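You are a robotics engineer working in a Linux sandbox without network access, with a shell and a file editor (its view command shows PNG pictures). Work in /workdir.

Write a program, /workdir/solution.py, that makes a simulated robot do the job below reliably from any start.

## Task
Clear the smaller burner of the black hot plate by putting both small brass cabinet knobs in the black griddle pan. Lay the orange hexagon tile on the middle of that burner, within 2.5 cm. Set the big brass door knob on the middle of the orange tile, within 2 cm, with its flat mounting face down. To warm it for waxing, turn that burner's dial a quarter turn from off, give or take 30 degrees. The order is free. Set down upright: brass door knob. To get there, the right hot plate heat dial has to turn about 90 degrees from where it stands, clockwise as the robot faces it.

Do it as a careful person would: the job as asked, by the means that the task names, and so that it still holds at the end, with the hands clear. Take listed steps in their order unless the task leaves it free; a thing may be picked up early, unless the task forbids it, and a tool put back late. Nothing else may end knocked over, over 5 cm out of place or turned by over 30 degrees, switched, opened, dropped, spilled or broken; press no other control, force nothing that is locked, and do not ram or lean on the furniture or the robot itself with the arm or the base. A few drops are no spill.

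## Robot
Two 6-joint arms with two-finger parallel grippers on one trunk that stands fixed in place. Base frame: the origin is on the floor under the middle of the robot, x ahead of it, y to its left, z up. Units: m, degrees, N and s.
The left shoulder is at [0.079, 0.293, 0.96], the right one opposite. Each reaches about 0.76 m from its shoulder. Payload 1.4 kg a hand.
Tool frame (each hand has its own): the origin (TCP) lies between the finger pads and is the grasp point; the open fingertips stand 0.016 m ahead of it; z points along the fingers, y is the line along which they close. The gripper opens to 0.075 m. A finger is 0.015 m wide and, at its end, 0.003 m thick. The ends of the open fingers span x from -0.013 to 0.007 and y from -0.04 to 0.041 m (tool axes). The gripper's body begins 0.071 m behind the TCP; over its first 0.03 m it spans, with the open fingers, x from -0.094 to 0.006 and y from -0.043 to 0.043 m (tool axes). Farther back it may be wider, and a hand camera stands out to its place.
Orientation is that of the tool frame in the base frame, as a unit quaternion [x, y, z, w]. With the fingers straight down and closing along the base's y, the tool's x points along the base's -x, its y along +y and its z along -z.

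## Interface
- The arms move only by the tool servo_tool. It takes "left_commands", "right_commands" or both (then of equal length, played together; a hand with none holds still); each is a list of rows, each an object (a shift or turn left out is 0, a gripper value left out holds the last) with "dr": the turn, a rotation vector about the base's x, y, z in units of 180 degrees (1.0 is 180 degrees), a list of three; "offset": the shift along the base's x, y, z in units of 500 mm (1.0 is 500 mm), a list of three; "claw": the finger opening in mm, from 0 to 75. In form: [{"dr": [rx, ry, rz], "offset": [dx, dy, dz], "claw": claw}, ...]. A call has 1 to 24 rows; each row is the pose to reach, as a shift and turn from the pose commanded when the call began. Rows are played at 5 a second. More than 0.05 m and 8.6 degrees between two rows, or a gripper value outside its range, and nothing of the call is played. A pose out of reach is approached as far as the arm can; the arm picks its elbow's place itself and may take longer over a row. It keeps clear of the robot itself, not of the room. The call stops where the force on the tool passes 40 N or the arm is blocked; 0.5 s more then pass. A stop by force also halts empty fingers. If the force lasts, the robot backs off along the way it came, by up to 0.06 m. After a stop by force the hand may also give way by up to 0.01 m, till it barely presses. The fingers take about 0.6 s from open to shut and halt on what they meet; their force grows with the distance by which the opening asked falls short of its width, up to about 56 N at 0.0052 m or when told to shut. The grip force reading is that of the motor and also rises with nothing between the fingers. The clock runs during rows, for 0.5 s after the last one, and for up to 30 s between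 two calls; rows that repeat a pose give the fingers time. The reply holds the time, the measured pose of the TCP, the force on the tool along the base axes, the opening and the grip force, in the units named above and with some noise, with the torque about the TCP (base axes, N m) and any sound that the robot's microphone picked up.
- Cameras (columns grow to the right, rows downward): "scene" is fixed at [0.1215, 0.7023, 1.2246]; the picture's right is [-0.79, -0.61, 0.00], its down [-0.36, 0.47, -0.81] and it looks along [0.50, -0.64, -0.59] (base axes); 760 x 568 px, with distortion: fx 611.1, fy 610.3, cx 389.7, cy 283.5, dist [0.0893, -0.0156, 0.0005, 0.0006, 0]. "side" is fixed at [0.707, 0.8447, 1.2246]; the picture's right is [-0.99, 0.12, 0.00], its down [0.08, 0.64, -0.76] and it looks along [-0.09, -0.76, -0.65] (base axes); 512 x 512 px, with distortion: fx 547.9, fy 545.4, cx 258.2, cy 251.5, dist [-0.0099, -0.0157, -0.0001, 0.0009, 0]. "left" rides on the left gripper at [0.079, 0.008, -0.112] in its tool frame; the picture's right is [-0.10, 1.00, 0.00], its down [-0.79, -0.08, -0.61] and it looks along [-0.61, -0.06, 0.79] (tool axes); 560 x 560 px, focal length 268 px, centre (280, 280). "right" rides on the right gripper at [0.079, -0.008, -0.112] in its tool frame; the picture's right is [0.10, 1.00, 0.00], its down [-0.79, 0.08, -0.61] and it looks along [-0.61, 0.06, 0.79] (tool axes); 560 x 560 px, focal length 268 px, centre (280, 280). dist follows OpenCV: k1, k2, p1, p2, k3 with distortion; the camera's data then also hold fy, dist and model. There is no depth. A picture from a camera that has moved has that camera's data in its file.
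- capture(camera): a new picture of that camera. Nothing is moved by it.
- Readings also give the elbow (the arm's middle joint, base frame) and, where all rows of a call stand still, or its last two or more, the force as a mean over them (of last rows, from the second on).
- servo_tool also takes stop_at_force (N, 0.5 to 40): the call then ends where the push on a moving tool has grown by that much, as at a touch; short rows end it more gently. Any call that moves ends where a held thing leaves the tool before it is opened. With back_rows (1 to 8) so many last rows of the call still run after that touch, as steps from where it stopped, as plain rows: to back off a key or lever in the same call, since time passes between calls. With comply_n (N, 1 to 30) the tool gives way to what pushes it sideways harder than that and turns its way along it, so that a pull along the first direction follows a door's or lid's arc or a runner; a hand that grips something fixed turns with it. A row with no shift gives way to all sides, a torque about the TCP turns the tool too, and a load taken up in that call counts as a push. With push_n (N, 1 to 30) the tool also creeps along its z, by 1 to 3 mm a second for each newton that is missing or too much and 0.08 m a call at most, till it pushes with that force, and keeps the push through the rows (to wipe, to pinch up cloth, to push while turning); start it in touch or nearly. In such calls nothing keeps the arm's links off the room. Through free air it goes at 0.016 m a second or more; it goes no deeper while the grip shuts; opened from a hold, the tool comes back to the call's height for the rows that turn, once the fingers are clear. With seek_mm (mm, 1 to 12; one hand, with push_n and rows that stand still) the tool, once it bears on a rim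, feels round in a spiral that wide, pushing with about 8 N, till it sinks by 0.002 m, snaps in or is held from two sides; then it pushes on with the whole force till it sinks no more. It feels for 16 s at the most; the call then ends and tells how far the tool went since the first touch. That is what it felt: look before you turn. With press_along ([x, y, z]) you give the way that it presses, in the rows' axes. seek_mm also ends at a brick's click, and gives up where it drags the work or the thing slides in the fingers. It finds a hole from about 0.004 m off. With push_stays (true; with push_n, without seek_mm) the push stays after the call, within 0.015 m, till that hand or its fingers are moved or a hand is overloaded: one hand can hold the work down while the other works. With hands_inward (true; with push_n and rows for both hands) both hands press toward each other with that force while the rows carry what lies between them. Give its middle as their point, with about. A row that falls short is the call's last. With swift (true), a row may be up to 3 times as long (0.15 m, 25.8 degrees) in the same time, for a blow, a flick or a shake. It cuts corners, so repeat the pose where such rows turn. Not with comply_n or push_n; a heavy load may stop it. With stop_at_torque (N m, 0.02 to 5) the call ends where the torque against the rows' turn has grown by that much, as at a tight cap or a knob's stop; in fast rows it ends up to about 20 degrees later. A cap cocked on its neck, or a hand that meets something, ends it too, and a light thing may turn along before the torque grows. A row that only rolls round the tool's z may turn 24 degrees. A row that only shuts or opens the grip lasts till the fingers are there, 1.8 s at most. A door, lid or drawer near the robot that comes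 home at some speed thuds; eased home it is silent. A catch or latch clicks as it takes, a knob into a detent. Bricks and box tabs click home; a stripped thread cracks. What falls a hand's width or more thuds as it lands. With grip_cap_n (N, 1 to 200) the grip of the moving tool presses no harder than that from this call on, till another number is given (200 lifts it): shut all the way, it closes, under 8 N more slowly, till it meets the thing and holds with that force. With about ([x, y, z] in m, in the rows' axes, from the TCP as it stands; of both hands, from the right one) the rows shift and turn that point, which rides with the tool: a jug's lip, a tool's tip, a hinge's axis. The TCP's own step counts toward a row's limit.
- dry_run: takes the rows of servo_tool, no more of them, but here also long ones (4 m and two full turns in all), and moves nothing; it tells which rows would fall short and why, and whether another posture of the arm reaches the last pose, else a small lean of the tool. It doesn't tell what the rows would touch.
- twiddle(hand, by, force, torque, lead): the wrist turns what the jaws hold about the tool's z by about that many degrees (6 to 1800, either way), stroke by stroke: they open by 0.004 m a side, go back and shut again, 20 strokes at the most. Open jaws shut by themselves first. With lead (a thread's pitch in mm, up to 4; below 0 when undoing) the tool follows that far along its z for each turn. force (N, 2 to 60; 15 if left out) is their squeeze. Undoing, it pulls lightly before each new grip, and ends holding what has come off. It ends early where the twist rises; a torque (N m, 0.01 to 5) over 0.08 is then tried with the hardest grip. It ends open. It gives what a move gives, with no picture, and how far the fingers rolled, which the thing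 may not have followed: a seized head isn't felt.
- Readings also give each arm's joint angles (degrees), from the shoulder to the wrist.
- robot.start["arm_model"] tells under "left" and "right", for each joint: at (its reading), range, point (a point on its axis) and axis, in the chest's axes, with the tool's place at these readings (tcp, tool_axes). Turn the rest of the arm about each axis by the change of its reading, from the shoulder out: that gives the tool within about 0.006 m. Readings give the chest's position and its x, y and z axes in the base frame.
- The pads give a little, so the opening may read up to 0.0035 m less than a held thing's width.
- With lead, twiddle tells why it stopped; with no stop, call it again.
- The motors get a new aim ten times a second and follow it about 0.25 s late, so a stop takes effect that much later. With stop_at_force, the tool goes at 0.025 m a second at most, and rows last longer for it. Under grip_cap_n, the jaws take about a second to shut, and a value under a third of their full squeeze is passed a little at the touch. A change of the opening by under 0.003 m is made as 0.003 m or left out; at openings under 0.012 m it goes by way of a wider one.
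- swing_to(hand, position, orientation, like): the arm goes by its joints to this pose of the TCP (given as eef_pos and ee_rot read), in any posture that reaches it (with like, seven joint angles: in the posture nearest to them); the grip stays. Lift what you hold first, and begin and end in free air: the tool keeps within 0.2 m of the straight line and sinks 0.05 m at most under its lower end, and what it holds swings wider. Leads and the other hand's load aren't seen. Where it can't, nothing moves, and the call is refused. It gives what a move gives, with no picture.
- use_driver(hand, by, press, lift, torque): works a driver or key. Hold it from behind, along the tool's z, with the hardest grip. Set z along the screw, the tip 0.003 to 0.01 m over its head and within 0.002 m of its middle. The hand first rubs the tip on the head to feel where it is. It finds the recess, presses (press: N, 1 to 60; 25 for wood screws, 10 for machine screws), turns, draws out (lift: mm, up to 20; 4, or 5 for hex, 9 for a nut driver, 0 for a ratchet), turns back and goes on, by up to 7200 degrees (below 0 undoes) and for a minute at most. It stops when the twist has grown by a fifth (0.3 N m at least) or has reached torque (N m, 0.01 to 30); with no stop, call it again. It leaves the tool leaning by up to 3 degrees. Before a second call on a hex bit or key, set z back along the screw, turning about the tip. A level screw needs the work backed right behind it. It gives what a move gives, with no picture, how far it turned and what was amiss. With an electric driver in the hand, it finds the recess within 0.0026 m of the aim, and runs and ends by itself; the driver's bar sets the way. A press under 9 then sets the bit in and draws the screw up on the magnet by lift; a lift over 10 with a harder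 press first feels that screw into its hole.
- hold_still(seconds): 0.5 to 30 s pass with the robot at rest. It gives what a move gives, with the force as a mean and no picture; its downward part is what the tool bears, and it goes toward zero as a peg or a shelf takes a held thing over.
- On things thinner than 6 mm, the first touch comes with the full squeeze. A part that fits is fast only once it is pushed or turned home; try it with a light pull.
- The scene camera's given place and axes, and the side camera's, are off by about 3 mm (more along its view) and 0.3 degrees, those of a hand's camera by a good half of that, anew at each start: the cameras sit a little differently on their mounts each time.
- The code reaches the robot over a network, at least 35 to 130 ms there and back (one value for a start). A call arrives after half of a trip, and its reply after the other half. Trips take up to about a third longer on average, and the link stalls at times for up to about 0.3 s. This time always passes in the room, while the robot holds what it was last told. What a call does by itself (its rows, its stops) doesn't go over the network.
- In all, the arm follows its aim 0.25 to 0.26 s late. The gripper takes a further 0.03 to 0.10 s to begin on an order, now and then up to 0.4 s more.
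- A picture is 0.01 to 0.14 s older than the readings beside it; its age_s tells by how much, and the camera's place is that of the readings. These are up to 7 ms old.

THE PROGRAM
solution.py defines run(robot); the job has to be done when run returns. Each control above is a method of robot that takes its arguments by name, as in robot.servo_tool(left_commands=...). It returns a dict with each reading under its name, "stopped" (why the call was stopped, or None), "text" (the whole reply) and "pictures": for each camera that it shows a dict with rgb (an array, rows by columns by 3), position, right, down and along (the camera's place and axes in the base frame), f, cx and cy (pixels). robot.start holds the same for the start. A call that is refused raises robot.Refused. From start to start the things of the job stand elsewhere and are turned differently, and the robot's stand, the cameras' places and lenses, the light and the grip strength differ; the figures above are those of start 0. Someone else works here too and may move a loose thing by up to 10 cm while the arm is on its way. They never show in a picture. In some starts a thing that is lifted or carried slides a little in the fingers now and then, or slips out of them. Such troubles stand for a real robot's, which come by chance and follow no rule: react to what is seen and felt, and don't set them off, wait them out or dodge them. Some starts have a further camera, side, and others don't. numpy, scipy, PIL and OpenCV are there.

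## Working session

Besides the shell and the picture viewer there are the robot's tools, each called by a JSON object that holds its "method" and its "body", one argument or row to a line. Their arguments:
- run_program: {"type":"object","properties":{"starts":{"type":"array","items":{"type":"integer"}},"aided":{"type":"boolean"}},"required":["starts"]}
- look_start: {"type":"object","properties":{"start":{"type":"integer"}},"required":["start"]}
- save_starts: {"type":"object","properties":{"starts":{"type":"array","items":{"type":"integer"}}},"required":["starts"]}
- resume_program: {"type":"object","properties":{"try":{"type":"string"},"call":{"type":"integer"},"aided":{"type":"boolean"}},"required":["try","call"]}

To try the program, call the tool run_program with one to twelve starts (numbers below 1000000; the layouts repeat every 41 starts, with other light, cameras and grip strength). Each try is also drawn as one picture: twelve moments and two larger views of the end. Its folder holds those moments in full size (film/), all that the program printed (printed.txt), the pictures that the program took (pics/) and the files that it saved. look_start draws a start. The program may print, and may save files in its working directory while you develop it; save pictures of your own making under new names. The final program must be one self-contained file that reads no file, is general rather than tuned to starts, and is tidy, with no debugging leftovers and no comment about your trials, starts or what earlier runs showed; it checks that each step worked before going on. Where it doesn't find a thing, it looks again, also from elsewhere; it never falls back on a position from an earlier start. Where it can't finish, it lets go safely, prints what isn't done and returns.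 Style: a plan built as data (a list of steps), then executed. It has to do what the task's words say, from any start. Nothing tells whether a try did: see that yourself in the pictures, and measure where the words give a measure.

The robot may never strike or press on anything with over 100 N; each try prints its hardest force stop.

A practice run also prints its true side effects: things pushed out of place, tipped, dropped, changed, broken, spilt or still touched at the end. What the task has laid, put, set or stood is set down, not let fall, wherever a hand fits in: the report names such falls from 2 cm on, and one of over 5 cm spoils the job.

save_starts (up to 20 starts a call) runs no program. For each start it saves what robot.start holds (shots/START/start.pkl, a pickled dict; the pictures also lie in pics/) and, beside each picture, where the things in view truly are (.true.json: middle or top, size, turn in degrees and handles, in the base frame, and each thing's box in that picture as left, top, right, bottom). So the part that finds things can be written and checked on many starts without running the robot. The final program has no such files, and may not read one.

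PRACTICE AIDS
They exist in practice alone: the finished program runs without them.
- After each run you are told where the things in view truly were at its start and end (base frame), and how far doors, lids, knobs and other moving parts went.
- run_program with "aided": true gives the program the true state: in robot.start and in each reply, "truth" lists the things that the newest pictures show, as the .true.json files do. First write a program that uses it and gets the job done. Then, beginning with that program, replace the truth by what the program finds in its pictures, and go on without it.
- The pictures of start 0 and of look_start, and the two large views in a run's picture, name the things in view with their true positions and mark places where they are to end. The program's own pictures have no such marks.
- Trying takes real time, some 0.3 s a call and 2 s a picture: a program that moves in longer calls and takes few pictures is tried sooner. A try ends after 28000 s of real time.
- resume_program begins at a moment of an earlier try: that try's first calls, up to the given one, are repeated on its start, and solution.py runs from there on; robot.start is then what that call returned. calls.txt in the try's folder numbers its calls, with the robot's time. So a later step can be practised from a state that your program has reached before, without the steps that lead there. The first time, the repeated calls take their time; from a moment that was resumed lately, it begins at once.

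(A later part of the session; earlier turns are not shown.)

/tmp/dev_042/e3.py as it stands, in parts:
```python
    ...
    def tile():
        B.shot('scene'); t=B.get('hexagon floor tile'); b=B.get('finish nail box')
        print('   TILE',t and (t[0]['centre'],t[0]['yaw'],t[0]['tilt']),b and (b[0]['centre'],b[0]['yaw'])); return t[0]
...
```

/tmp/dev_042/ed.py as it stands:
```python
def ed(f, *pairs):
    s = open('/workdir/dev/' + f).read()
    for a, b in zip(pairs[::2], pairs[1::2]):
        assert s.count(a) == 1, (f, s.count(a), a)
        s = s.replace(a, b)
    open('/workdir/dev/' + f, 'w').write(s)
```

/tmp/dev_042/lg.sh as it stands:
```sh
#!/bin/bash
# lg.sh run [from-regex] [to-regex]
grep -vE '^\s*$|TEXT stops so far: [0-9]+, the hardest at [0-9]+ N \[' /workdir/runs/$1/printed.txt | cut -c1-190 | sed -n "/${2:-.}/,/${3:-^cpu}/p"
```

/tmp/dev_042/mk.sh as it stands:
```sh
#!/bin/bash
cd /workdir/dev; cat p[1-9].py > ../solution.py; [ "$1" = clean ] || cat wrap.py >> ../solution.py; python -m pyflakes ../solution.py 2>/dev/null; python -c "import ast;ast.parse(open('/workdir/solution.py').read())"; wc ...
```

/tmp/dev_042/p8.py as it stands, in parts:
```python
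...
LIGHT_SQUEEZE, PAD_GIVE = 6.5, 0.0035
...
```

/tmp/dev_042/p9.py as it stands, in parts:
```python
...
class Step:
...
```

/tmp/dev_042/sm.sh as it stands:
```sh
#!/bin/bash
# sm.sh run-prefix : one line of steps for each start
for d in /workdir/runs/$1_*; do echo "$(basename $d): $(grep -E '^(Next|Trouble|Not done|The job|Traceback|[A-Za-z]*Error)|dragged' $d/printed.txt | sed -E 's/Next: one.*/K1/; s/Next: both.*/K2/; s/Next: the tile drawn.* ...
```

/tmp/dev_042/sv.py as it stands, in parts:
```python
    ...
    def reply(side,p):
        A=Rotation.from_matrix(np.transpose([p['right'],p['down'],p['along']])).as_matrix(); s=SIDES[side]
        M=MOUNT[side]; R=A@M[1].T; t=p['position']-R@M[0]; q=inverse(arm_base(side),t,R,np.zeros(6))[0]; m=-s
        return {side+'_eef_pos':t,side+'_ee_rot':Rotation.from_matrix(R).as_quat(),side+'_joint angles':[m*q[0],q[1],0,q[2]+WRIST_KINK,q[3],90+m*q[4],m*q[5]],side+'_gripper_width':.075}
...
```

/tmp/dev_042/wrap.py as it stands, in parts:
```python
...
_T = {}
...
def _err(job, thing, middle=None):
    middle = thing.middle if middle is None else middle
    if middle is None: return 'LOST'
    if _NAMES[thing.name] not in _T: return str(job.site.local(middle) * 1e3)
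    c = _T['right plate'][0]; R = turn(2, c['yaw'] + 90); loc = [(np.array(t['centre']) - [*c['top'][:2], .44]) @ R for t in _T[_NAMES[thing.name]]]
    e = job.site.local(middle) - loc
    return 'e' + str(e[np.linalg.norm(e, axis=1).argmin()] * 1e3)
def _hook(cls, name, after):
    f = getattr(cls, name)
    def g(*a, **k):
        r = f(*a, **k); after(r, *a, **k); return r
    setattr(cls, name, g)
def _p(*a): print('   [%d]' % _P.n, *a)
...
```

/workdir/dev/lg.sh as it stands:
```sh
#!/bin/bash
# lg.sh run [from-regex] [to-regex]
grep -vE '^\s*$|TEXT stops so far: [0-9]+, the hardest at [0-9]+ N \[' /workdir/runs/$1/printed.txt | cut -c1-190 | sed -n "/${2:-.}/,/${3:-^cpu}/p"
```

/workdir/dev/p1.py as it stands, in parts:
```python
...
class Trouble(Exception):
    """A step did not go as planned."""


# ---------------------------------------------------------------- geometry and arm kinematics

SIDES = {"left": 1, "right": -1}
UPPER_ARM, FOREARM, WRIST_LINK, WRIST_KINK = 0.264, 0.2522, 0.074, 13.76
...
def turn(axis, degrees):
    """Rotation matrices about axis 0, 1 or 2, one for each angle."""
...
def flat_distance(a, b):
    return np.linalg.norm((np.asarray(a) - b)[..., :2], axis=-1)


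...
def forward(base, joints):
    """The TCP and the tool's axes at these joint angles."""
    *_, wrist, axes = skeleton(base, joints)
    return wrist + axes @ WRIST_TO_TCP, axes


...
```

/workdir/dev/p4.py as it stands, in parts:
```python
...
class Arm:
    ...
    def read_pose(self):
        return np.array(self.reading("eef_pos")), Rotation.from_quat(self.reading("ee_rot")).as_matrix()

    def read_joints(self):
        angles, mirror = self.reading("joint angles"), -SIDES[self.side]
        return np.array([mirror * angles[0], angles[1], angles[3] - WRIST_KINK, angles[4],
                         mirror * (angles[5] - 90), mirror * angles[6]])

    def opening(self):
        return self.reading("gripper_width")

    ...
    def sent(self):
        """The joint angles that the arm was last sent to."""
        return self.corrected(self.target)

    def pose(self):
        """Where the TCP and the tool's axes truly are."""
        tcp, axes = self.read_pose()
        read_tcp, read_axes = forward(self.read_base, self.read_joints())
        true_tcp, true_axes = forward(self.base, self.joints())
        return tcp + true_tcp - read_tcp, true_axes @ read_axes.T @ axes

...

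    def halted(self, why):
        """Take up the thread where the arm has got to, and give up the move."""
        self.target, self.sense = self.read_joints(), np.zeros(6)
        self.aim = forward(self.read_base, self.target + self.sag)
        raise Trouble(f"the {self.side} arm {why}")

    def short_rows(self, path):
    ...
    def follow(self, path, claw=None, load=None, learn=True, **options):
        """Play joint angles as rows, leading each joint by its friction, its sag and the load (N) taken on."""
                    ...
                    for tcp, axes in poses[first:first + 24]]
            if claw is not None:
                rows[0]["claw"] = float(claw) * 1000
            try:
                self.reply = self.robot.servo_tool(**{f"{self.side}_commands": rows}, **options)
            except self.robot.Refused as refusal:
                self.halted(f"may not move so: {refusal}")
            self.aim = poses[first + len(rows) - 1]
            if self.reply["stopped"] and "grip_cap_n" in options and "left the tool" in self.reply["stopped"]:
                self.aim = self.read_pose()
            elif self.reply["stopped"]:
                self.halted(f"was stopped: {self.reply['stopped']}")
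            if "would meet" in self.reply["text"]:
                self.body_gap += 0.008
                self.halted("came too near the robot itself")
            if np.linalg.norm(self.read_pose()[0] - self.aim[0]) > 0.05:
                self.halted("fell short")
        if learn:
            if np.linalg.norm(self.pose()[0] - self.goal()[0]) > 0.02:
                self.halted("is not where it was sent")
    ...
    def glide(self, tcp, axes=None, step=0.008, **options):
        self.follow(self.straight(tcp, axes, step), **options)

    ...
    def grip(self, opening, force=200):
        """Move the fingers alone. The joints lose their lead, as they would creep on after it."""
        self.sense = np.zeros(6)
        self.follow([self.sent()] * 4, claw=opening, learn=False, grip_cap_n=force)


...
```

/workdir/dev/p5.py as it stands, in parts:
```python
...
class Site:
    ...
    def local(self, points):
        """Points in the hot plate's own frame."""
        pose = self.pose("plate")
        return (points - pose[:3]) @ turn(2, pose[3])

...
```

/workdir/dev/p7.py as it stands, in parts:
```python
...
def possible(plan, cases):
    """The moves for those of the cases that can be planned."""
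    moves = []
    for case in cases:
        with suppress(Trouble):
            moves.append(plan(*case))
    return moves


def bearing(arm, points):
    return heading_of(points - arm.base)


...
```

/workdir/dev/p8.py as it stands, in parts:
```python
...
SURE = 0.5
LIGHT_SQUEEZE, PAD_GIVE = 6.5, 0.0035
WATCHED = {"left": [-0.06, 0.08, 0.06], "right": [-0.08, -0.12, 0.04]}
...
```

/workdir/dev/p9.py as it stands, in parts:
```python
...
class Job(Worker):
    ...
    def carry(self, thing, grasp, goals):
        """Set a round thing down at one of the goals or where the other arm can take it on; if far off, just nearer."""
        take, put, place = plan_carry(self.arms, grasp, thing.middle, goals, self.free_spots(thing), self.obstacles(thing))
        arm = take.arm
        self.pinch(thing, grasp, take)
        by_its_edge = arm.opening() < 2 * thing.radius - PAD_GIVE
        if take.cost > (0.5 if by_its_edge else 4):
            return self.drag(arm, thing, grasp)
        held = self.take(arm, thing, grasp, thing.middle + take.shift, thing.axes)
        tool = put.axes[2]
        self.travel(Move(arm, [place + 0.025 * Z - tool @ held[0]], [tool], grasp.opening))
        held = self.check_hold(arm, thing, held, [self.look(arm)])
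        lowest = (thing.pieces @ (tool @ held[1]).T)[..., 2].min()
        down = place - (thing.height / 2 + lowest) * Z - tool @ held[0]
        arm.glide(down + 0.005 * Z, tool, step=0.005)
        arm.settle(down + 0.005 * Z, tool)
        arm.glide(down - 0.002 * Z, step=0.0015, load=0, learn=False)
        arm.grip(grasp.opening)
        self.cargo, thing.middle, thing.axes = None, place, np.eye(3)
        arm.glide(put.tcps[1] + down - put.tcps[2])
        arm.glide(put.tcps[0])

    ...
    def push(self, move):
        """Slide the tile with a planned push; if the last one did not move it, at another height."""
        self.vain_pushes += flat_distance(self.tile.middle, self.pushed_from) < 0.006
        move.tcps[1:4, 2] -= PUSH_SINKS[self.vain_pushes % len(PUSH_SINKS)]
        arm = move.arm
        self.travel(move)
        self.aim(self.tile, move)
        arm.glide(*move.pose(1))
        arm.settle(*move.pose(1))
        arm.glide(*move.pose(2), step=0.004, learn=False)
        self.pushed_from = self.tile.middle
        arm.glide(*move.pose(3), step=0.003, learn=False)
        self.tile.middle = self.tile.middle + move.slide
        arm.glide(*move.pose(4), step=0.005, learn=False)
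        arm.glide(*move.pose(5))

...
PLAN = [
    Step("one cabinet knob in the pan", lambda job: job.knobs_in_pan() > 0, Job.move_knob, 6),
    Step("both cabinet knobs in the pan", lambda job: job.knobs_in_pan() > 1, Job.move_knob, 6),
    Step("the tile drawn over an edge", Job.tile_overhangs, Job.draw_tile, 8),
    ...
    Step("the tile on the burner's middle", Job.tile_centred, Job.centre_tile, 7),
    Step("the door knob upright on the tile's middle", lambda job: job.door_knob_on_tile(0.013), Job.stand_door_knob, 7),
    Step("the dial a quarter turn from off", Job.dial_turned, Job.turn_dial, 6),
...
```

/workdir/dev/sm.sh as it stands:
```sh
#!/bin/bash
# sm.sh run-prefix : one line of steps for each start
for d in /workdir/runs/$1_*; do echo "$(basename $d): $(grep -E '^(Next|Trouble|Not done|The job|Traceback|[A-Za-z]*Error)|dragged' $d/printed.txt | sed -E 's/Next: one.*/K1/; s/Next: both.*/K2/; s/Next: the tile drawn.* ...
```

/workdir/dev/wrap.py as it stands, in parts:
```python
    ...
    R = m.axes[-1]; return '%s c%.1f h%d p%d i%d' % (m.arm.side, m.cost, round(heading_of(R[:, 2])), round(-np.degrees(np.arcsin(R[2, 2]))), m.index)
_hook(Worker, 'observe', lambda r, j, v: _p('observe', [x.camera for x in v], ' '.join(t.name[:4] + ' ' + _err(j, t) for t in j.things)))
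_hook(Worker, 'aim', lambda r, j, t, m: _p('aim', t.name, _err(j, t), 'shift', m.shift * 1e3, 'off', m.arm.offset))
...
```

```bash
cd /workdir/dev && cat > e.py <<'E'
from ed import ed
ed('p1.py', '''    """A step did not go as planned."""
''', '''    """A step did not go as planned."""


class Slip(Trouble):
    """The robot reports that a thing has left the fingers."""
''')
ed('p4.py', '''    def halted(self, why):
        """Take up the thread where the arm has got to, and give up the move."""
        self.target, self.sense = self.read_joints(), np.zeros(6)
        self.aim = forward(self.read_base, self.target + self.sag)
        raise Trouble(f"the {self.side} arm {why}")
''', '''    def halted(self, why):
        """Take up the thread where the arm has got to, and give up the move."""
        self.target, self.sense = self.read_joints(), np.zeros(6)
        self.aim = self.read_pose() if self.reply["stopped"] else forward(self.read_base, self.target + self.sag)
        raise (Slip if "left the tool" in why else Trouble)(f"the {self.side} arm {why}")
''', '''            if self.reply["stopped"] and "grip_cap_n" in options and "left the tool" in self.reply["stopped"]:
                self.aim = self.read_pose()
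            elif self.reply["stopped"]:
''', '''            if self.reply["stopped"]:
''', '''        """Move the fingers alone. The joints lose their lead, as they would creep on after it."""
        self.sense = np.zeros(6)
        self.follow([self.sent()] * 4, claw=opening, learn=False, grip_cap_n=force)
''', '''        """Move the fingers alone; their opening tells what they hold. The joints lose their lead, or they would creep on."""
        self.sense = np.zeros(6)
        with suppress(Slip):
            self.follow([self.sent()] * 4, claw=opening, learn=False, grip_cap_n=force)
''')
ed('p8.py', 'LIGHT_SQUEEZE, PAD_GIVE = 6.5, 0.0035', 'LIGHT_SQUEEZE = 6.5')
ed('p9.py', 'by_its_edge = arm.opening() < 2 * thing.radius - PAD_GIVE', 'by_its_edge = arm.opening() < 0.88 * 2 * thing.radius',
'''        """Slide the tile with a planned push; if the last one did not move it, at another height."""
        self.vain_pushes += flat_distance(self.tile.middle, self.pushed_from) < 0.006
''', '''        """Slide the tile with a planned push; if the last one did not move it, at another height.

        If a finger lands on something on its way down, the push goes just over that.
        """
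        self.vain_pushes += flat_distance(self.tile.middle, self.pushed_from) < 0.006
''', '''        arm.glide(*move.pose(2), step=0.004, learn=False)
        self.pushed_from = self.tile.middle
''', '''        with suppress(Trouble):
            arm.glide(*move.pose(2), step=0.004, learn=False, stop_at_force=25)
        too_high = arm.pose()[0][2] - move.pose(2)[0][2]; print('too high', round(too_high * 1e3, 1))
        if too_high > 0.005:
            move.tcps[2:5, 2] += too_high + 0.001
            arm.glide(*move.pose(2), learn=False)
        self.pushed_from = self.tile.middle
''', 'Job.move_knob, 6),\n    Step("both', 'Job.move_knob, 8),\n    Step("both', 'Job.move_knob, 6)', 'Job.move_knob, 8)', 'Job.stand_door_knob, 7)', 'Job.stand_door_knob, 10)')
ed('wrap.py', '''_hook(Worker, 'observe', lambda r, j, v: _p('observe', [x.camera for x in v], ' '.join(t.name[:4] + ' ' + _err(j, t) for t in j.things)))''',
'''def _box(j):
    if not j.box or 'finish nail box' not in _T: return ''
    c = _T['right plate'][0]; b = _T['finish nail box'][0]; e = j.site.local(j.box.centre) - (np.array(b['centre']) - c['top']) @ turn(2, c['yaw'] + 90)
    return 'box %s %d' % (e[:2] * 1e3, (j.box.heading - b['yaw'] + 90) % 180 - 90)
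_hook(Worker, 'observe', lambda r, j, v: _p('observe', ' '.join(x.camera[:2] for x in v), ' '.join(t.name[:4] + ' ' + _err(j, t) for t in j.things), _box(j)))''')
E
python e.py && ./mk.sh && grep -n "PAD_GIVE" p?.py; sed -n '/^def tile_entry/,+3p' p7.py >/dev/null
```

```text
1893 ../solution.py
```

{"method": "run_program", "body": {
  "starts": [28,17,11,20,2,3,4,8,10,12,13,14],
  "aided": true
}}

```text
start 28: the program ran to its end; ended at 349 s after 173 calls; force stops 0; side effects: none; picture: runs/046_start28/film.png
truly, at the start (base frame, m): cabinet knob middle [0.438, -0.396, 0.527], turned 135.0 degrees; griddle pan middle [0.638, -0.331, 0.537], turned -75.0 degrees; cabinet knob middle [0.495, -0.424, 0.527], turned 135.0 degrees; hexagon floor tile middle [0.198, -0.509, 0.493], turned 135.0 degrees; right plate top [0.463, -0.442, 0.515], turned -135.0 degrees; brass door knob middle [0.252, -0.655, 0.472], turned 119.0 degrees; right hot plate heat dial middle [0.363, -0.342, 0.479], turned to 210.0 degrees (shut 210.0, open 0.0); hot plate middle [0.548, -0.35, 0.477], turned -135.0 degrees; finish nail box middle [0.198, -0.509, 0.465], turned 135.0 degrees; left hot plate heat dial middle [0.54, -0.165, 0.479], turned to 210.0 degrees (shut 210.0, open 0.0)
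truly, at the end (base frame, m): cabinet knob middle [0.6, -0.28, 0.532], turned 152.0 degrees; griddle pan middle [0.638, -0.331, 0.537], turned -75.0 degrees; cabinet knob middle [0.619, -0.222, 0.532], turned 159.0 degrees; hexagon floor tile middle [0.468, -0.443, 0.518], turned -179.0 degrees; right plate top [0.463, -0.442, 0.515], turned -135.0 degrees; brass door knob middle [0.47, -0.443, 0.554], turned 162.0 degrees; right hot plate heat dial middle [0.363, -0.342, 0.479], turned to 125.0 degrees (shut 210.0, open 0.0); soda cup middle [0.039, -0.711, 0.815], turned 135.0 degrees
truly, parts that move: right hot plate heat dial turns from 210 (shut) to 0 (open) degrees: 210 at the start, 125 to 210 on the way, 125 at the end; left hot plate heat dial turns from 210 (shut) to 0 (open) degrees: 210 at the start, 210 to 210 on the way, 210 at the end; microwave door turns from 0 (shut) to 100 (open) degrees: 0 at the start, 0 to 0 on the way, 0 at the end

start 17: the program ran to its end; ended at 196 s after 95 calls; force stops 0; side effects: none; picture: runs/046_start17/film.png
truly, at the start (base frame, m): cabinet knob middle [0.59, 0.03, 0.527], turned -180.0 degrees; griddle pan middle [0.686, 0.217, 0.537], turned -30.0 degrees; cabinet knob middle [0.65, 0.05, 0.527], turned -180.0 degrees; hexagon floor tile middle [0.5, -0.22, 0.493], turned 180.0 degrees; right plate top [0.64, 0.015, 0.515], turned -90.0 degrees; brass door knob middle [0.618, -0.259, 0.472], turned -149.0 degrees; right hot plate heat dial middle [0.499, 0.015, 0.479], turned to 210.0 degrees (shut 210.0, open 0.0); soda cup middle [0.53, -0.475, 0.815], turned 180.0 degrees; finish nail box middle [0.5, -0.22, 0.465], turned 180.0 degrees; left hot plate heat dial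 middle [0.499, 0.265, 0.479], turned to 210.0 degrees (shut 210.0, open 0.0); hot plate middle [0.635, 0.14, 0.477], turned -90.0 degrees; takeout box middle [0.7, -0.51, 0.77], turned -90.0 degrees
truly, at the end (base frame, m): cabinet knob middle [0.619, 0.219, 0.532], turned -162.0 degrees; griddle pan middle [0.686, 0.217, 0.537], turned -30.0 degrees; cabinet knob middle [0.653, 0.047, 0.527], turned 179.0 degrees; hexagon floor tile middle [0.5, -0.22, 0.493], turned 180.0 degrees; right plate top [0.64, 0.015, 0.515], turned -90.0 degrees; brass door knob middle [0.618, -0.259, 0.472], turned -149.0 degrees; right hot plate heat dial middle [0.499, 0.015, 0.479], turned to 210.0 degrees (shut 210.0, open 0.0); soda cup middle [0.53, -0.475, 0.815], turned 180.0 degrees
truly, parts that move: right hot plate heat dial turns from 210 (shut) to 0 (open) degrees: 210 at the start, 210 to 210 on the way, 210 at the end; left hot plate heat dial turns from 210 (shut) to 0 (open) degrees: 210 at the start, 210 to 210 on the way, 210 at the end

start 11: the program ran to its end; ended at 303 s after 139 calls; force stops 0; side effects: none; picture: runs/046_start11/film.png
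truly, at the start (base frame, m): cabinet knob middle [0.59, 0.03, 0.527], turned 180.0 degrees; griddle pan middle [0.686, 0.217, 0.537], turned -30.0 degrees; cabinet knob middle [0.65, 0.05, 0.527], turned 180.0 degrees; hexagon floor tile middle [0.5, -0.22, 0.493], turned 180.0 degrees; right plate top [0.64, 0.015, 0.515], turned -90.0 degrees; brass door knob middle [0.601, -0.26, 0.472], turned -21.0 degrees; right hot plate heat dial middle [0.499, 0.015, 0.479], turned to 210.0 degrees (shut 210.0, open 0.0); soda cup middle [0.53, -0.475, 0.815], turned 180.0 degrees; left hot plate heat dial middle [0.499, 0.265, 0.479], turned to 210.0 degrees (shut 210.0, open 0.0); takeout box middle [0.7, -0.51, 0.77], turned -90.0 degrees; finish nail box middle [0.5, -0.22, 0.465], turned 180.0 degrees; hot plate middle [0.635, 0.14, 0.477], turned -90.0 degrees; microwave door middle [0.448, -0.614, 0.591], turned to 0.0 degrees (shut 0.0, open 100.0); takeout box middle [0.57, -0.69, 0.76], turned -90.0 degrees
truly, at the end (base frame, m): cabinet knob middle [0.621, 0.219, 0.532], turned -166.0 degrees; griddle pan middle [0.685, 0.217, 0.537], turned -30.0 degrees; cabinet knob middle [0.583, 0.254, 0.532], turned -163.0 degrees; hexagon floor tile middle [0.643, 0.016, 0.518], turned -128.0 degrees; right plate top [0.639, 0.015, 0.515], turned -90.0 degrees; brass door knob middle [0.645, 0.018, 0.554], turned 16.0 degrees; right hot plate heat dial middle [0.498, 0.015, 0.479], turned to 122.9 degrees (shut 210.0, open 0.0); soda cup middle [0.53, -0.475, 0.815], turned 180.0 degrees
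truly, parts that move: right hot plate heat dial turns from 210 (shut) to 0 (open) degrees: 210 at the start, 122.9 to 210 on the way, 122.9 at the end; left hot plate heat dial turns from 210 (shut) to 0 (open) degrees: 210 at the start, 210 to 210 on the way, 210 at the end; microwave door turns from 0 (shut) to 100 (open) degrees: 0 at the start, 0 to 0 on the way, 0 at the end

start 20: the program ran to its end; ended at 510 s after 265 calls; force stops 0; side effects: none; picture: runs/046_start20/film.png
truly, at the start (base frame, m): cabinet knob middle [0.64, 0.08, 0.527], turned 180.0 degrees; griddle pan middle [0.736, 0.267, 0.537], turned -30.0 degrees; cabinet knob middle [0.7, 0.1, 0.527], turned 180.0 degrees; hexagon floor tile middle [0.55, -0.17, 0.493], turned 180.0 degrees; right plate top [0.69, 0.065, 0.515], turned -90.0 degrees; brass door knob middle [0.687, -0.189, 0.472], turned -136.0 degrees; right hot plate heat dial middle [0.549, 0.065, 0.479], turned to 210.0 degrees (shut 210.0, open 0.0); soda cup middle [0.58, -0.425, 0.815], turned 180.0 degrees; finish nail box middle [0.55, -0.17, 0.465], turned 180.0 degrees; left hot plate heat dial middle [0.549, 0.315, 0.479], turned to 210.0 degrees (shut 210.0, open 0.0); hot plate middle [0.685, 0.19, 0.477], turned -90.0 degrees; takeout box middle [0.75, -0.46, 0.77], turned -90.0 degrees
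truly, at the end (base frame, m): cabinet knob middle [0.671, 0.267, 0.532], turned -162.0 degrees; griddle pan middle [0.736, 0.267, 0.537], turned -30.0 degrees; cabinet knob middle [0.638, 0.303, 0.532], turned -160.0 degrees; hexagon floor tile middle [0.689, 0.064, 0.518], turned -120.0 degrees; right plate top [0.69, 0.065, 0.515], turned -90.0 degrees; brass door knob middle [0.689, 0.061, 0.554], turned -96.0 degrees; right hot plate heat dial middle [0.548, 0.065, 0.479], turned to 118.8 degrees (shut 210.0, open 0.0); soda cup middle [0.58, -0.425, 0.815], turned 180.0 degrees
truly, parts that move: right hot plate heat dial turns from 210 (shut) to 0 (open) degrees: 210 at the start, 118.8 to 210 on the way, 118.8 at the end; left hot plate heat dial turns from 210 (shut) to 0 (open) degrees: 210 at the start, 210 to 210 on the way, 210 at the end; microwave door turns from 0 (shut) to 100 (open) degrees: 0 at the start, 0 to 0 on the way, 0 at the end

start 2: the program ran to its end; ended at 347 s after 167 calls; force stops 0; side effects: none; picture: runs/046_start2/film.png
truly, at the start (base frame, m): cabinet knob middle [0.54, -0.02, 0.527], turned 180.0 degrees; griddle pan middle [0.636, 0.167, 0.537], turned -30.0 degrees; cabinet knob middle [0.6, 0.0, 0.527], turned 180.0 degrees; hexagon floor tile middle [0.45, -0.27, 0.493], turned 180.0 degrees; right plate top [0.59, -0.035, 0.515], turned -90.0 degrees; brass door knob middle [0.579, -0.294, 0.472], turned 31.0 degrees; right hot plate heat dial middle [0.449, -0.035, 0.479], turned to 210.0 degrees (shut 210.0, open 0.0); soda cup middle [0.48, -0.525, 0.815], turned 180.0 degrees; left hot plate heat dial middle [0.449, 0.215, 0.479], turned to 210.0 degrees (shut 210.0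, open 0.0); finish nail box middle [0.45, -0.27, 0.465], turned 180.0 degrees; takeout box middle [0.65, -0.56, 0.77], turned -90.0 degrees; hot plate middle [0.585, 0.09, 0.477], turned -90.0 degrees
truly, at the end (base frame, m): cabinet knob middle [0.572, 0.168, 0.532], turned -163.0 degrees; griddle pan middle [0.636, 0.167, 0.537], turned -30.0 degrees; cabinet knob middle [0.538, 0.203, 0.532], turned -162.0 degrees; hexagon floor tile middle [0.594, -0.034, 0.518], turned 160.0 degrees; right plate top [0.59, -0.035, 0.515], turned -90.0 degrees; brass door knob middle [0.598, -0.032, 0.554], turned 50.0 degrees; right hot plate heat dial middle [0.448, -0.035, 0.479], turned to 120.6 degrees (shut 210.0, open 0.0); soda cup middle [0.48, -0.525, 0.815], turned 180.0 degrees
truly, parts that move: right hot plate heat dial turns from 210 (shut) to 0 (open) degrees: 210 at the start, 120.6 to 210 on the way, 120.6 at the end; left hot plate heat dial turns from 210 (shut) to 0 (open) degrees: 210 at the start, 210 to 210 on the way, 210 at the end; microwave door turns from 0 (shut) to 100 (open) degrees: 0 at the start, 0 to 0 on the way, 0 at the end

start 3: the program ran to its end; ended at 363 s after 168 calls; force stops 0; side effects: none; picture: runs/046_start3/film.png
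truly, at the start (base frame, m): cabinet knob middle [0.59, 0.13, 0.527], turned 180.0 degrees; griddle pan middle [0.686, 0.317, 0.537], turned -30.0 degrees; cabinet knob middle [0.65, 0.15, 0.527], turned 180.0 degrees; hexagon floor tile middle [0.5, -0.12, 0.493], turned 180.0 degrees; right plate top [0.64, 0.115, 0.515], turned -90.0 degrees; brass door knob middle [0.599, -0.178, 0.472], turned -8.0 degrees; right hot plate heat dial middle [0.499, 0.115, 0.479], turned to 210.0 degrees (shut 210.0, open 0.0); soda cup middle [0.53, -0.375, 0.815], turned 180.0 degrees; left hot plate heat dial middle [0.499, 0.365, 0.479], turned to 210.0 degrees (shut 210.0, open 0.0); hot plate middle [0.635, 0.24, 0.477], turned -90.0 degrees; finish nail box middle [0.5, -0.12, 0.465], turned 180.0 degrees; takeout box middle [0.7, -0.41, 0.77], turned -90.0 degrees; microwave door middle [0.448, -0.514, 0.591], turned to 0.0 degrees (shut 0.0, open 100.0)
truly, at the end (base frame, m): cabinet knob middle [0.613, 0.316, 0.532], turned -156.0 degrees; griddle pan middle [0.686, 0.317, 0.537], turned -30.0 degrees; cabinet knob middle [0.656, 0.354, 0.532], turned -159.0 degrees; hexagon floor tile middle [0.646, 0.113, 0.518], turned -155.0 degrees; right plate top [0.64, 0.115, 0.515], turned -90.0 degrees; brass door knob middle [0.644, 0.115, 0.554], turned 40.0 degrees; right hot plate heat dial middle [0.498, 0.115, 0.479], turned to 118.4 degrees (shut 210.0, open 0.0); soda cup middle [0.53, -0.375, 0.815], turned 180.0 degrees; microwave door middle [0.448, -0.514, 0.591], turned to 0.0 degrees (shut 0.0, open 100.0); takeout box middle [0.57, -0.59, 0.76], turned -90.0 degrees
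truly, parts that move: right hot plate heat dial turns from 210 (shut) to 0 (open) degrees: 210 at the start, 118.4 to 210 on the way, 118.4 at the end; left hot plate heat dial turns from 210 (shut) to 0 (open) degrees: 210 at the start, 210 to 210 on the way, 210 at the end; microwave door turns from 0 (shut) to 100 (open) degrees: 0 at the start, 0 to 0 on the way, 0 at the end

start 4: the program ran to its end; ended at 330 s after 161 calls; force stops 0; side effects: none; picture: runs/046_start4/film.png
truly, at the start (base frame, m): cabinet knob middle [0.54, -0.02, 0.527], turned 180.0 degrees; griddle pan middle [0.636, 0.167, 0.537], turned -30.0 degrees; cabinet knob middle [0.6, 0.0, 0.527], turned 180.0 degrees; hexagon floor tile middle [0.45, -0.27, 0.493], turned 180.0 degrees; right plate top [0.59, -0.035, 0.515], turned -90.0 degrees; brass door knob middle [0.549, -0.214, 0.472], turned -165.0 degrees; right hot plate heat dial middle [0.449, -0.035, 0.479], turned to 210.0 degrees (shut 210.0, open 0.0); soda cup middle [0.48, -0.525, 0.815], turned 180.0 degrees; takeout box middle [0.65, -0.56, 0.77], turned -90.0 degrees; left hot plate heat dial middle [0.449, 0.215, 0.479], turned to 210.0 degrees (shut 210.0, open 0.0); finish nail box middle [0.45, -0.27, 0.465], turned 180.0 degrees; hot plate middle [0.585, 0.09, 0.477], turned -90.0 degrees
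truly, at the end (base frame, m): cabinet knob middle [0.573, 0.17, 0.532], turned -161.0 degrees; griddle pan middle [0.636, 0.167, 0.537], turned -30.0 degrees; cabinet knob middle [0.539, 0.204, 0.532], turned -166.0 degrees; hexagon floor tile middle [0.593, -0.03, 0.518], turned 160.0 degrees; right plate top [0.59, -0.035, 0.515], turned -90.0 degrees; brass door knob middle [0.594, -0.031, 0.554], turned -148.0 degrees; right hot plate heat dial middle [0.449, -0.035, 0.479], turned to 120.9 degrees (shut 210.0, open 0.0); soda cup middle [0.48, -0.525, 0.815], turned 180.0 degrees
truly, parts that move: right hot plate heat dial turns from 210 (shut) to 0 (open) degrees: 210 at the start, 120.9 to 210 on the way, 120.9 at the end; left hot plate heat dial turns from 210 (shut) to 0 (open) degrees: 210 at the start, 210 to 210 on the way, 210 at the end; microwave door turns from 0 (shut) to 100 (open) degrees: 0 at the start, 0 to 0 on the way, 0 at the end

start 8: the program ran to its end; ended at 313 s after 153 calls; force stops 0; side effects: none; picture: runs/046_start8/film.png
truly, at the start (base frame, m): cabinet knob middle [0.54, -0.12, 0.527], turned -180.0 degrees; griddle pan middle [0.636, 0.067, 0.537], turned -30.0 degrees; cabinet knob middle [0.6, -0.1, 0.527], turned -180.0 degrees; hexagon floor tile middle [0.45, -0.37, 0.493], turned 180.0 degrees; right plate top [0.59, -0.135, 0.515], turned -90.0 degrees; brass door knob middle [0.569, -0.363, 0.472], turned -56.0 degrees; right hot plate heat dial middle [0.449, -0.135, 0.479], turned to 210.0 degrees (shut 210.0, open 0.0); soda cup middle [0.48, -0.625, 0.815], turned 180.0 degrees; left hot plate heat dial middle [0.449, 0.115, 0.479], turned to 210.0 degrees (shut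 210.0, open 0.0); hot plate middle [0.585, -0.01, 0.477], turned -90.0 degrees; finish nail box middle [0.45, -0.37, 0.465], turned 180.0 degrees
truly, at the end (base frame, m): cabinet knob middle [0.54, 0.049, 0.532], turned -164.0 degrees; griddle pan middle [0.635, 0.067, 0.537], turned -30.0 degrees; cabinet knob middle [0.509, 0.109, 0.532], turned -158.0 degrees; hexagon floor tile middle [0.59, -0.133, 0.518], turned 175.0 degrees; right plate top [0.59, -0.135, 0.515], turned -90.0 degrees; brass door knob middle [0.588, -0.134, 0.554], turned -30.0 degrees; right hot plate heat dial middle [0.448, -0.135, 0.479], turned to 121.2 degrees (shut 210.0, open 0.0); soda cup middle [0.48, -0.625, 0.815], turned 180.0 degrees
truly, parts that move: right hot plate heat dial turns from 210 (shut) to 0 (open) degrees: 210 at the start, 121.2 to 210 on the way, 121.2 at the end; left hot plate heat dial turns from 210 (shut) to 0 (open) degrees: 210 at the start, 210 to 210 on the way, 210 at the end; microwave door turns from 0 (shut) to 100 (open) degrees: 0 at the start, 0 to 0 on the way, 0 at the end; microwave turntable turns from 0 (shut) to 90 (open) degrees: 0 at the start, 0 to 0 on the way, 0 at the end

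start 10: the program ran to its end; ended at 321 s after 163 calls; force stops 0; side effects: none; picture: runs/046_start10/film.png
truly, at the start (base frame, m): cabinet knob middle [0.54, 0.03, 0.527], turned 180.0 degrees; griddle pan middle [0.636, 0.217, 0.537], turned -30.0 degrees; cabinet knob middle [0.6, 0.05, 0.527], turned 180.0 degrees; hexagon floor tile middle [0.45, -0.22, 0.493], turned 180.0 degrees; right plate top [0.59, 0.015, 0.515], turned -90.0 degrees; brass door knob middle [0.579, -0.286, 0.472], turned 13.0 degrees; right hot plate heat dial middle [0.449, 0.015, 0.479], turned to 210.0 degrees (shut 210.0, open 0.0); soda cup middle [0.48, -0.475, 0.815], turned 180.0 degrees; finish nail box middle [0.45, -0.22, 0.465], turned 180.0 degrees; left hot plate heat dial middle [0.449, 0.265, 0.479], turned to 210.0 degrees (shut 210.0, open 0.0); hot plate middle [0.585, 0.14, 0.477], turned -90.0 degrees
truly, at the end (base frame, m): cabinet knob middle [0.574, 0.218, 0.532], turned -166.0 degrees; griddle pan middle [0.636, 0.217, 0.537], turned -30.0 degrees; cabinet knob middle [0.538, 0.253, 0.532], turned -161.0 degrees; hexagon floor tile middle [0.594, 0.014, 0.518], turned -124.0 degrees; right plate top [0.59, 0.015, 0.515], turned -90.0 degrees; brass door knob middle [0.595, 0.017, 0.554], turned 43.0 degrees; right hot plate heat dial middle [0.448, 0.015, 0.479], turned to 121.1 degrees (shut 210.0, open 0.0); soda cup middle [0.48, -0.475, 0.815], turned 180.0 degrees
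truly, parts that move: right hot plate heat dial turns from 210 (shut) to 0 (open) degrees: 210 at the start, 121.1 to 210 on the way, 121.1 at the end; left hot plate heat dial turns from 210 (shut) to 0 (open) degrees: 210 at the start, 210 to 210 on the way, 210 at the end; microwave door turns from 0 (shut) to 100 (open) degrees: 0 at the start, 0 to 0 on the way, 0 at the end

start 12: the program ran to its end; ended at 373 s after 181 calls; force stops 0; side effects: none; picture: runs/046_start12/film.png
truly, at the start (base frame, m): cabinet knob middle [0.54, 0.18, 0.527], turned -180.0 degrees; griddle pan middle [0.636, 0.367, 0.537], turned -30.0 degrees; cabinet knob middle [0.6, 0.2, 0.527], turned -180.0 degrees; hexagon floor tile middle [0.45, -0.07, 0.493], turned 180.0 degrees; right plate top [0.59, 0.165, 0.515], turned -90.0 degrees; brass door knob middle [0.565, -0.063, 0.472], turned 58.0 degrees; right hot plate heat dial middle [0.449, 0.165, 0.479], turned to 210.0 degrees (shut 210.0, open 0.0); soda cup middle [0.48, -0.325, 0.815], turned 180.0 degrees; finish nail box middle [0.45, -0.07, 0.465], turned 180.0 degrees; left hot plate heat dial middle [0.449, 0.415, 0.479], turned to 210.0 degrees (shut 210.0, open 0.0); hot plate middle [0.585, 0.29, 0.477], turned -90.0 degrees; takeout box middle [0.65, -0.36, 0.77], turned -90.0 degrees; microwave door middle [0.398, -0.464, 0.591], turned to 0.0 degrees (shut 0.0, open 100.0)
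truly, at the end (base frame, m): cabinet knob middle [0.57, 0.368, 0.532], turned -157.0 degrees; griddle pan middle [0.635, 0.367, 0.537], turned -30.0 degrees; cabinet knob middle [0.537, 0.404, 0.532], turned -154.0 degrees; hexagon floor tile middle [0.593, 0.165, 0.518], turned -154.0 degrees; right plate top [0.59, 0.165, 0.515], turned -90.0 degrees; brass door knob middle [0.595, 0.162, 0.554], turned 98.0 degrees; right hot plate heat dial middle [0.448, 0.165, 0.479], turned to 118.7 degrees (shut 210.0, open 0.0); soda cup middle [0.48, -0.325, 0.815], turned 180.0 degrees; takeout box middle [0.52, -0.54, 0.76], turned -90.0 degrees; microwave door middle [0.398, -0.464, 0.591], turned to 0.0 degrees (shut 0.0, open 100.0); takeout box middle [0.65, -0.36, 0.77], turned -90.0 degrees
truly, parts that move: right hot plate heat dial turns from 210 (shut) to 0 (open) degrees: 210 at the start, 118.7 to 210 on the way, 118.7 at the end; left hot plate heat dial turns from 210 (shut) to 0 (open) degrees: 210 at the start, 210 to 210 on the way, 210 at the end; microwave door turns from 0 (shut) to 100 (open) degrees: 0 at the start, 0 to 0 on the way, 0 at the end

start 13: the program ran to its end; ended at 325 s after 153 calls; force stops 0; side effects: none; picture: runs/046_start13/film.png
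truly, at the start (base frame, m): cabinet knob middle [0.54, 0.08, 0.527], turned 180.0 degrees; griddle pan middle [0.636, 0.267, 0.537], turned -30.0 degrees; cabinet knob middle [0.6, 0.1, 0.527], turned 180.0 degrees; hexagon floor tile middle [0.45, -0.17, 0.493], turned 180.0 degrees; right plate top [0.59, 0.065, 0.515], turned -90.0 degrees; brass door knob middle [0.55, -0.211, 0.472], turned -29.0 degrees; right hot plate heat dial middle [0.449, 0.065, 0.479], turned to 210.0 degrees (shut 210.0, open 0.0); soda cup middle [0.48, -0.425, 0.815], turned 180.0 degrees; finish nail box middle [0.45, -0.17, 0.465], turned 180.0 degrees; takeout box middle [0.65, -0.46, 0.77], turned -90.0 degrees; left hot plate heat dial middle [0.449, 0.315, 0.479], turned to 210.0 degrees (shut 210.0, open 0.0); hot plate middle [0.585, 0.19, 0.477], turned -90.0 degrees
truly, at the end (base frame, m): cabinet knob middle [0.572, 0.266, 0.532], turned -160.0 degrees; griddle pan middle [0.636, 0.267, 0.537], turned -30.0 degrees; cabinet knob middle [0.536, 0.303, 0.532], turned -158.0 degrees; hexagon floor tile middle [0.594, 0.068, 0.518], turned -116.0 degrees; right plate top [0.59, 0.065, 0.515], turned -90.0 degrees; brass door knob middle [0.593, 0.067, 0.554], turned 1.0 degrees; right hot plate heat dial middle [0.448, 0.065, 0.479], turned to 116.7 degrees (shut 210.0, open 0.0); soda cup middle [0.48, -0.425, 0.815], turned 180.0 degrees; microwave door middle [0.398, -0.564, 0.591], turned to 0.0 degrees (shut 0.0, open 100.0); takeout box middle [0.52, -0.64, 0.76], turned -90.0 degrees; takeout box middle [0.65, -0.46, 0.77], turned -90.0 degrees
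truly, parts that move: right hot plate heat dial turns from 210 (shut) to 0 (open) degrees: 210 at the start, 116.7 to 210 on the way, 116.7 at the end; left hot plate heat dial turns from 210 (shut) to 0 (open) degrees: 210 at the start, 210 to 210 on the way, 210 at the end; microwave door turns from 0 (shut) to 100 (open) degrees: 0 at the start, 0 to 0 on the way, 0 at the end

start 14: the program ran to its end; ended at 298 s after 139 calls; force stops 0; side effects: none; picture: runs/046_start14/film.png
truly, at the start (base frame, m): cabinet knob middle [0.54, 0.08, 0.527], turned 180.0 degrees; griddle pan middle [0.636, 0.267, 0.537], turned -30.0 degrees; cabinet knob middle [0.6, 0.1, 0.527], turned 180.0 degrees; hexagon floor tile middle [0.45, -0.17, 0.493], turned 180.0 degrees; right plate top [0.59, 0.065, 0.515], turned -90.0 degrees; brass door knob middle [0.584, -0.238, 0.472], turned -152.0 degrees; right hot plate heat dial middle [0.449, 0.065, 0.479], turned to 210.0 degrees (shut 210.0, open 0.0); soda cup middle [0.48, -0.425, 0.815], turned 180.0 degrees; left hot plate heat dial middle [0.449, 0.315, 0.479], turned to 210.0 degrees (shut 210.0, open 0.0); finish nail box middle [0.45, -0.17, 0.465], turned 180.0 degrees; takeout box middle [0.65, -0.46, 0.77], turned -90.0 degrees; hot plate middle [0.585, 0.19, 0.477], turned -90.0 degrees
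truly, at the end (base frame, m): cabinet knob middle [0.571, 0.268, 0.532], turned -159.0 degrees; griddle pan middle [0.636, 0.267, 0.537], turned -30.0 degrees; cabinet knob middle [0.538, 0.304, 0.532], turned -157.0 degrees; hexagon floor tile middle [0.599, 0.071, 0.518], turned -129.0 degrees; right plate top [0.59, 0.065, 0.515], turned -90.0 degrees; brass door knob middle [0.599, 0.071, 0.554], turned -124.0 degrees; right hot plate heat dial middle [0.448, 0.065, 0.479], turned to 116.0 degrees (shut 210.0, open 0.0); soda cup middle [0.48, -0.425, 0.815], turned 180.0 degrees; microwave door middle [0.398, -0.564, 0.591], turned to 0.0 degrees (shut 0.0, open 100.0); takeout box middle [0.52, -0.64, 0.76], turned -90.0 degrees; takeout box middle [0.65, -0.46, 0.77], turned -90.0 degrees
truly, parts that move: right hot plate heat dial turns from 210 (shut) to 0 (open) degrees: 210 at the start, 116 to 210 on the way, 116 at the end; left hot plate heat dial turns from 210 (shut) to 0 (open) degrees: 210 at the start, 210 to 210 on the way, 210 at the end; microwave door turns from 0 (shut) to 100 (open) degrees: 0 at the start, 0 to 0 on the way, 0 at the end
```

```bash
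cd /workdir/dev && ./sm.sh 046; grep -h 'too high' ../runs/046*/printed.txt | tr '\n' ' '; ./lg.sh 046_start17 'Next: both' | head -70
```

```text
046_start10: K1 K2 draw lay door dial dial DONE 
046_start11: K1 K2 draw lay door dial DONE 
046_start12: K1 K2 draw lay door door dial DONE 
046_start13: K1 K2 draw draw lay door dial DONE 
046_start14: K1 K2 draw lay door dial DONE 
046_start17: K1 K2 {the fingers did not meet the first cabinet knob} K2 {no arm can carry it there} K2 {no arm can carry it there} K2 {no arm can carry it there} K2 {no arm can carry it there} K2 {no arm can carry it there} K2 {no arm can carry it there} K2 {no arm can carry it there} Not done: both cabinet knobs in the pan; the tile drawn over an edge; the tile on the burner; the tile on the burner's middle; the door knob upright on the tile's middle; the dial a quarter turn from off 
046_start2: K1 K2 draw lay {the right arm was stopped: stopped in row 19 (right hand): the arm was} lay door dial dial DONE 
046_start20: K1 K2 (drag) K2 draw draw lay nudge nudge door (drag) door door dial dial DONE 
046_start28: K1 K2 draw lay {the tile is no longer where it was} lay {the tile is no longer where it was} lay {the tile is no longer where it was} lay door dial dial DONE 
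046_start3: K1 K2 draw lay door door dial DONE 
046_start4: K1 K2 draw {the tile is no longer where it was} draw lay door {the door knob is no longer where it was} door dial DONE 
046_start8: K1 K2 draw draw lay door dial DONE 
too high 0.4 too high -0.5 too high -0.7 too high -0.2 too high 0.7 too high -0.2 too high -0.3 too high -1.5 too high 0.6 too high 0.7 too high 1.2 too high -0.9 too high -3.0 too high 0.3 too high 0.5 too high 0.5 Next: both cabinet knobs in the pan
   [37] travel left c14.1 h-23 p28 i0 err [0.2 0.6 0.8]
   [38] aim first cabinet knob e[0.3 0.7 0.4] shift [0.6 0.4 0.9] off [ 0.   0.1  0.3 -3.9  0.4 -4.6]
   [40] update 0.23 False [-0.   0.   0.3 -3.9  0.4 -4.6]
   [40] aim first cabinet knob e[0.3 0.7 0.5] shift [-0.3 -0.9  0.5] off [-0.   0.   0.3 -3.9  0.4 -4.6]
   [44] settle [ 0.5 -0.2  1.1] sag [ 0.  -0.   0.4 -0.7 -0.2  0. ]
   [45] grip [36.   6.5] 0.0367 err [0.1 0.2 0.2] F [0.0, 0.1, -0.3]
   [45] settle [ 0.  -0.5  0.4] sag [ 0.  -0.   0.4 -0.7 -0.2  0. ]
   [46] grip [32.   6.5] 0.0328 err [0.  0.  0.3] F [-0.4, 1.0, 0.0]
   [47] grip [28.   6.5] 0.0288 err [0.  0.  0.3] F [0.0, -0.1, 0.0]
   [48] grip [24.   6.5] 0.0229 err [0.2 0.1 0.3] F [-1.3, -0.7, -1.2]
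   [49] grip [20.   6.5] 0.0197 err [0.1 0.1 0.3] F [-0.7, 0.4, 0.3]
   [50] grip [16.   6.5] 0.0158 err [0.1 0.  0.3] F [-0.4, -1.2, 0.4]
Trouble: the fingers did not meet the first cabinet knob
   [51] grip [35.8] 0.0357 err [0.1 0.  0.4] F [0.2, -0.1, 0.4]
   [54] travel left c0.0 h-22 p70 i312 err [ 0.4  1.9 -3.3]
      [55] TRUE cabinet knob [0.653, 0.047, 0.527] 179.0 0
   [55] update 0.58 True [-0.2  0.   0.4 -4.4  0.3 -4.3]
   [57] observe le sc si tile e[-0.6  0.   0.4] door e[0.6 0.2 0. ] firs e[0.6 0.7 0.5] seco e[-0.1  0.  -0. ] box [ 2.4 -1. ] 2
Next: both cabinet knobs in the pan
Trouble: no arm can carry it there
   [58] grip [75.] 0.0748 err [-0.5  0.3 -3.3] F [0.7, 0.8, -0.8]
   [59] travel left c0.0 h-22 p70 i312 err [-1.   0.6 -1.5]
   [60] update 0.61 True [-0.3  0.   0.5 -4.4  0.3 -4.5]
   [62] observe le sc si tile e[-0.7  0.   0.5] door e[ 1.  -0.3  0. ] firs e[0.5 0.8 0.5] seco e[ 0.3  0.1 -0. ] box [ 2.3 -1. ] 2
Next: both cabinet knobs in the pan
Trouble: no arm can carry it there
   [63] grip [75.] 0.0748 err [-0.8 -0.3 -1. ] F [1.6, -1.9, -0.2]
   [64] travel left c0.0 h-22 p70 i312 err [-1.  -0.5 -0.7]
   [65] update 0.61 True [-0.3 -0.   0.5 -4.3  0.3 -4.5]
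   [67] observe le sc si tile e[-0.7  0.1  0.5] door e[ 1.  -0.3  0. ] firs e[0.5 0.3 0.5] seco e[-0.2  0.1 -0. ] box [ 2.3 -0.9] 2
Next: both cabinet knobs in the pan
Trouble: no arm can carry it there
   [68] grip [75.] 0.0748 err [-0.9 -0.4 -0.6] F [-0.5, 0.0, -0.7]
   [69] travel left c0.0 h-22 p70 i312 err [-1.3 -0.2 -0.7]
   [70] update 0.62 True [-0.3 -0.   0.5 -4.3  0.2 -4.6]
   [72] observe le sc si tile e[-0.2 -0.4  0.5] door e[ 1.  -0.2  0. ] firs e[0.4 0.9 0.5] seco e[ 0.2  0.1 -0. ] box [ 1.8 -0.4] 1
Next: both cabinet knobs in the pan
Trouble: no arm can carry it there
   [73] grip [75.] 0.0748 err [-1.3  0.1 -0.7] F [1.5, -0.9, -1.2]
   [74] travel left c0.0 h-22 p70 i312 err [-1.3 -0.3 -0.6]
   [75] update 0.62 True [-0.3 -0.   0.5 -4.3  0.2 -4.7]
   [77] observe le sc si tile e[-0.2 -0.4  0.5] door e[ 1.  -0.2  0. ] firs e[0.4 0.9 0.5] seco e[ 0.2  0.2 -0. ] box [ 1.8 -1.4] 0
Next: both cabinet knobs in the pan
Trouble: no arm can carry it there
   [78] grip [75.] 0.0748 err [-1.  -0.4 -0.3] F [-0.3, -0.7, -1.6]
   [79] travel left c0.0 h-22 p70 i312 err [-0.9  0.  -0. ]
   [80] update 0.63 True [-0.3 -0.   0.5 -4.4  0.3 -4.7]
   [82] observe le sc si tile e[-0.2 -0.3  0.5] door e[ 1.  -0.1  0. ] firs e[0.9 0.5 0.5] seco e[ 0.2  0.2 -0. ] box [ 1.8 -1.3] 1
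Next: both cabinet knobs in the pan
Trouble: no arm can carry it there
   [83] grip [75.] 0.0748 err [-1.1  0.   0.1] F [1.5, 0.1, -1.4]
   [84] travel left c0.0 h-22 p70 i312 err [-1.2 -0.   0.1]
   [85] update 0.62 True [-0.4  0.   0.5 -4.4  0.3 -4.7]
   [87] observe le sc si tile e[-0.2 -0.3  0.5] door e[ 1.  -0.1  0. ] firs e[0.4 0.5 0.5] seco e[ 0.1  0.2 -0. ] box [ 1.8 -1.3] 1
Next: both cabinet knobs in the pan
Trouble: no arm can carry it there
   [88] grip [75.] 0.0748 err [-1.1 -0.   0.2] F [1.9, -1.2, -0.6]
   [89] travel left c0.0 h-22 p70 i312 err [-1.2 -0.2  0.3]
   [90] update 0.61 True [-0.4 -0.   0.6 -4.4  0.2 -4.7]
   [92] observe le sc si tile e[-0.2 -0.8  0.6] door e[ 1.  -0.1  0. ] firs e[0.3 0.5 0.5] seco e[ 0.6  0.3 -0. ] box [ 2.8 -1.8] 2
   [93] travel left c0.1 h10 p90 i12 err [ 0.9 -0.9  1.1]
   [95] observe sc si tile e[-1.3  0.2  0.6] door e[ 0.5 -0.6  0. ] firs e[0.3 0.5 0.5] seco e[-0.4  0.3 -0. ] box [ 2.8 -1.8] 1
Not done: both cabinet knobs in the pan; the tile drawn over an edge; the tile on the burner; the tile on the burner's middle; the door knob upright on the tile's middle; the dial a quarter 
cpu 93
```

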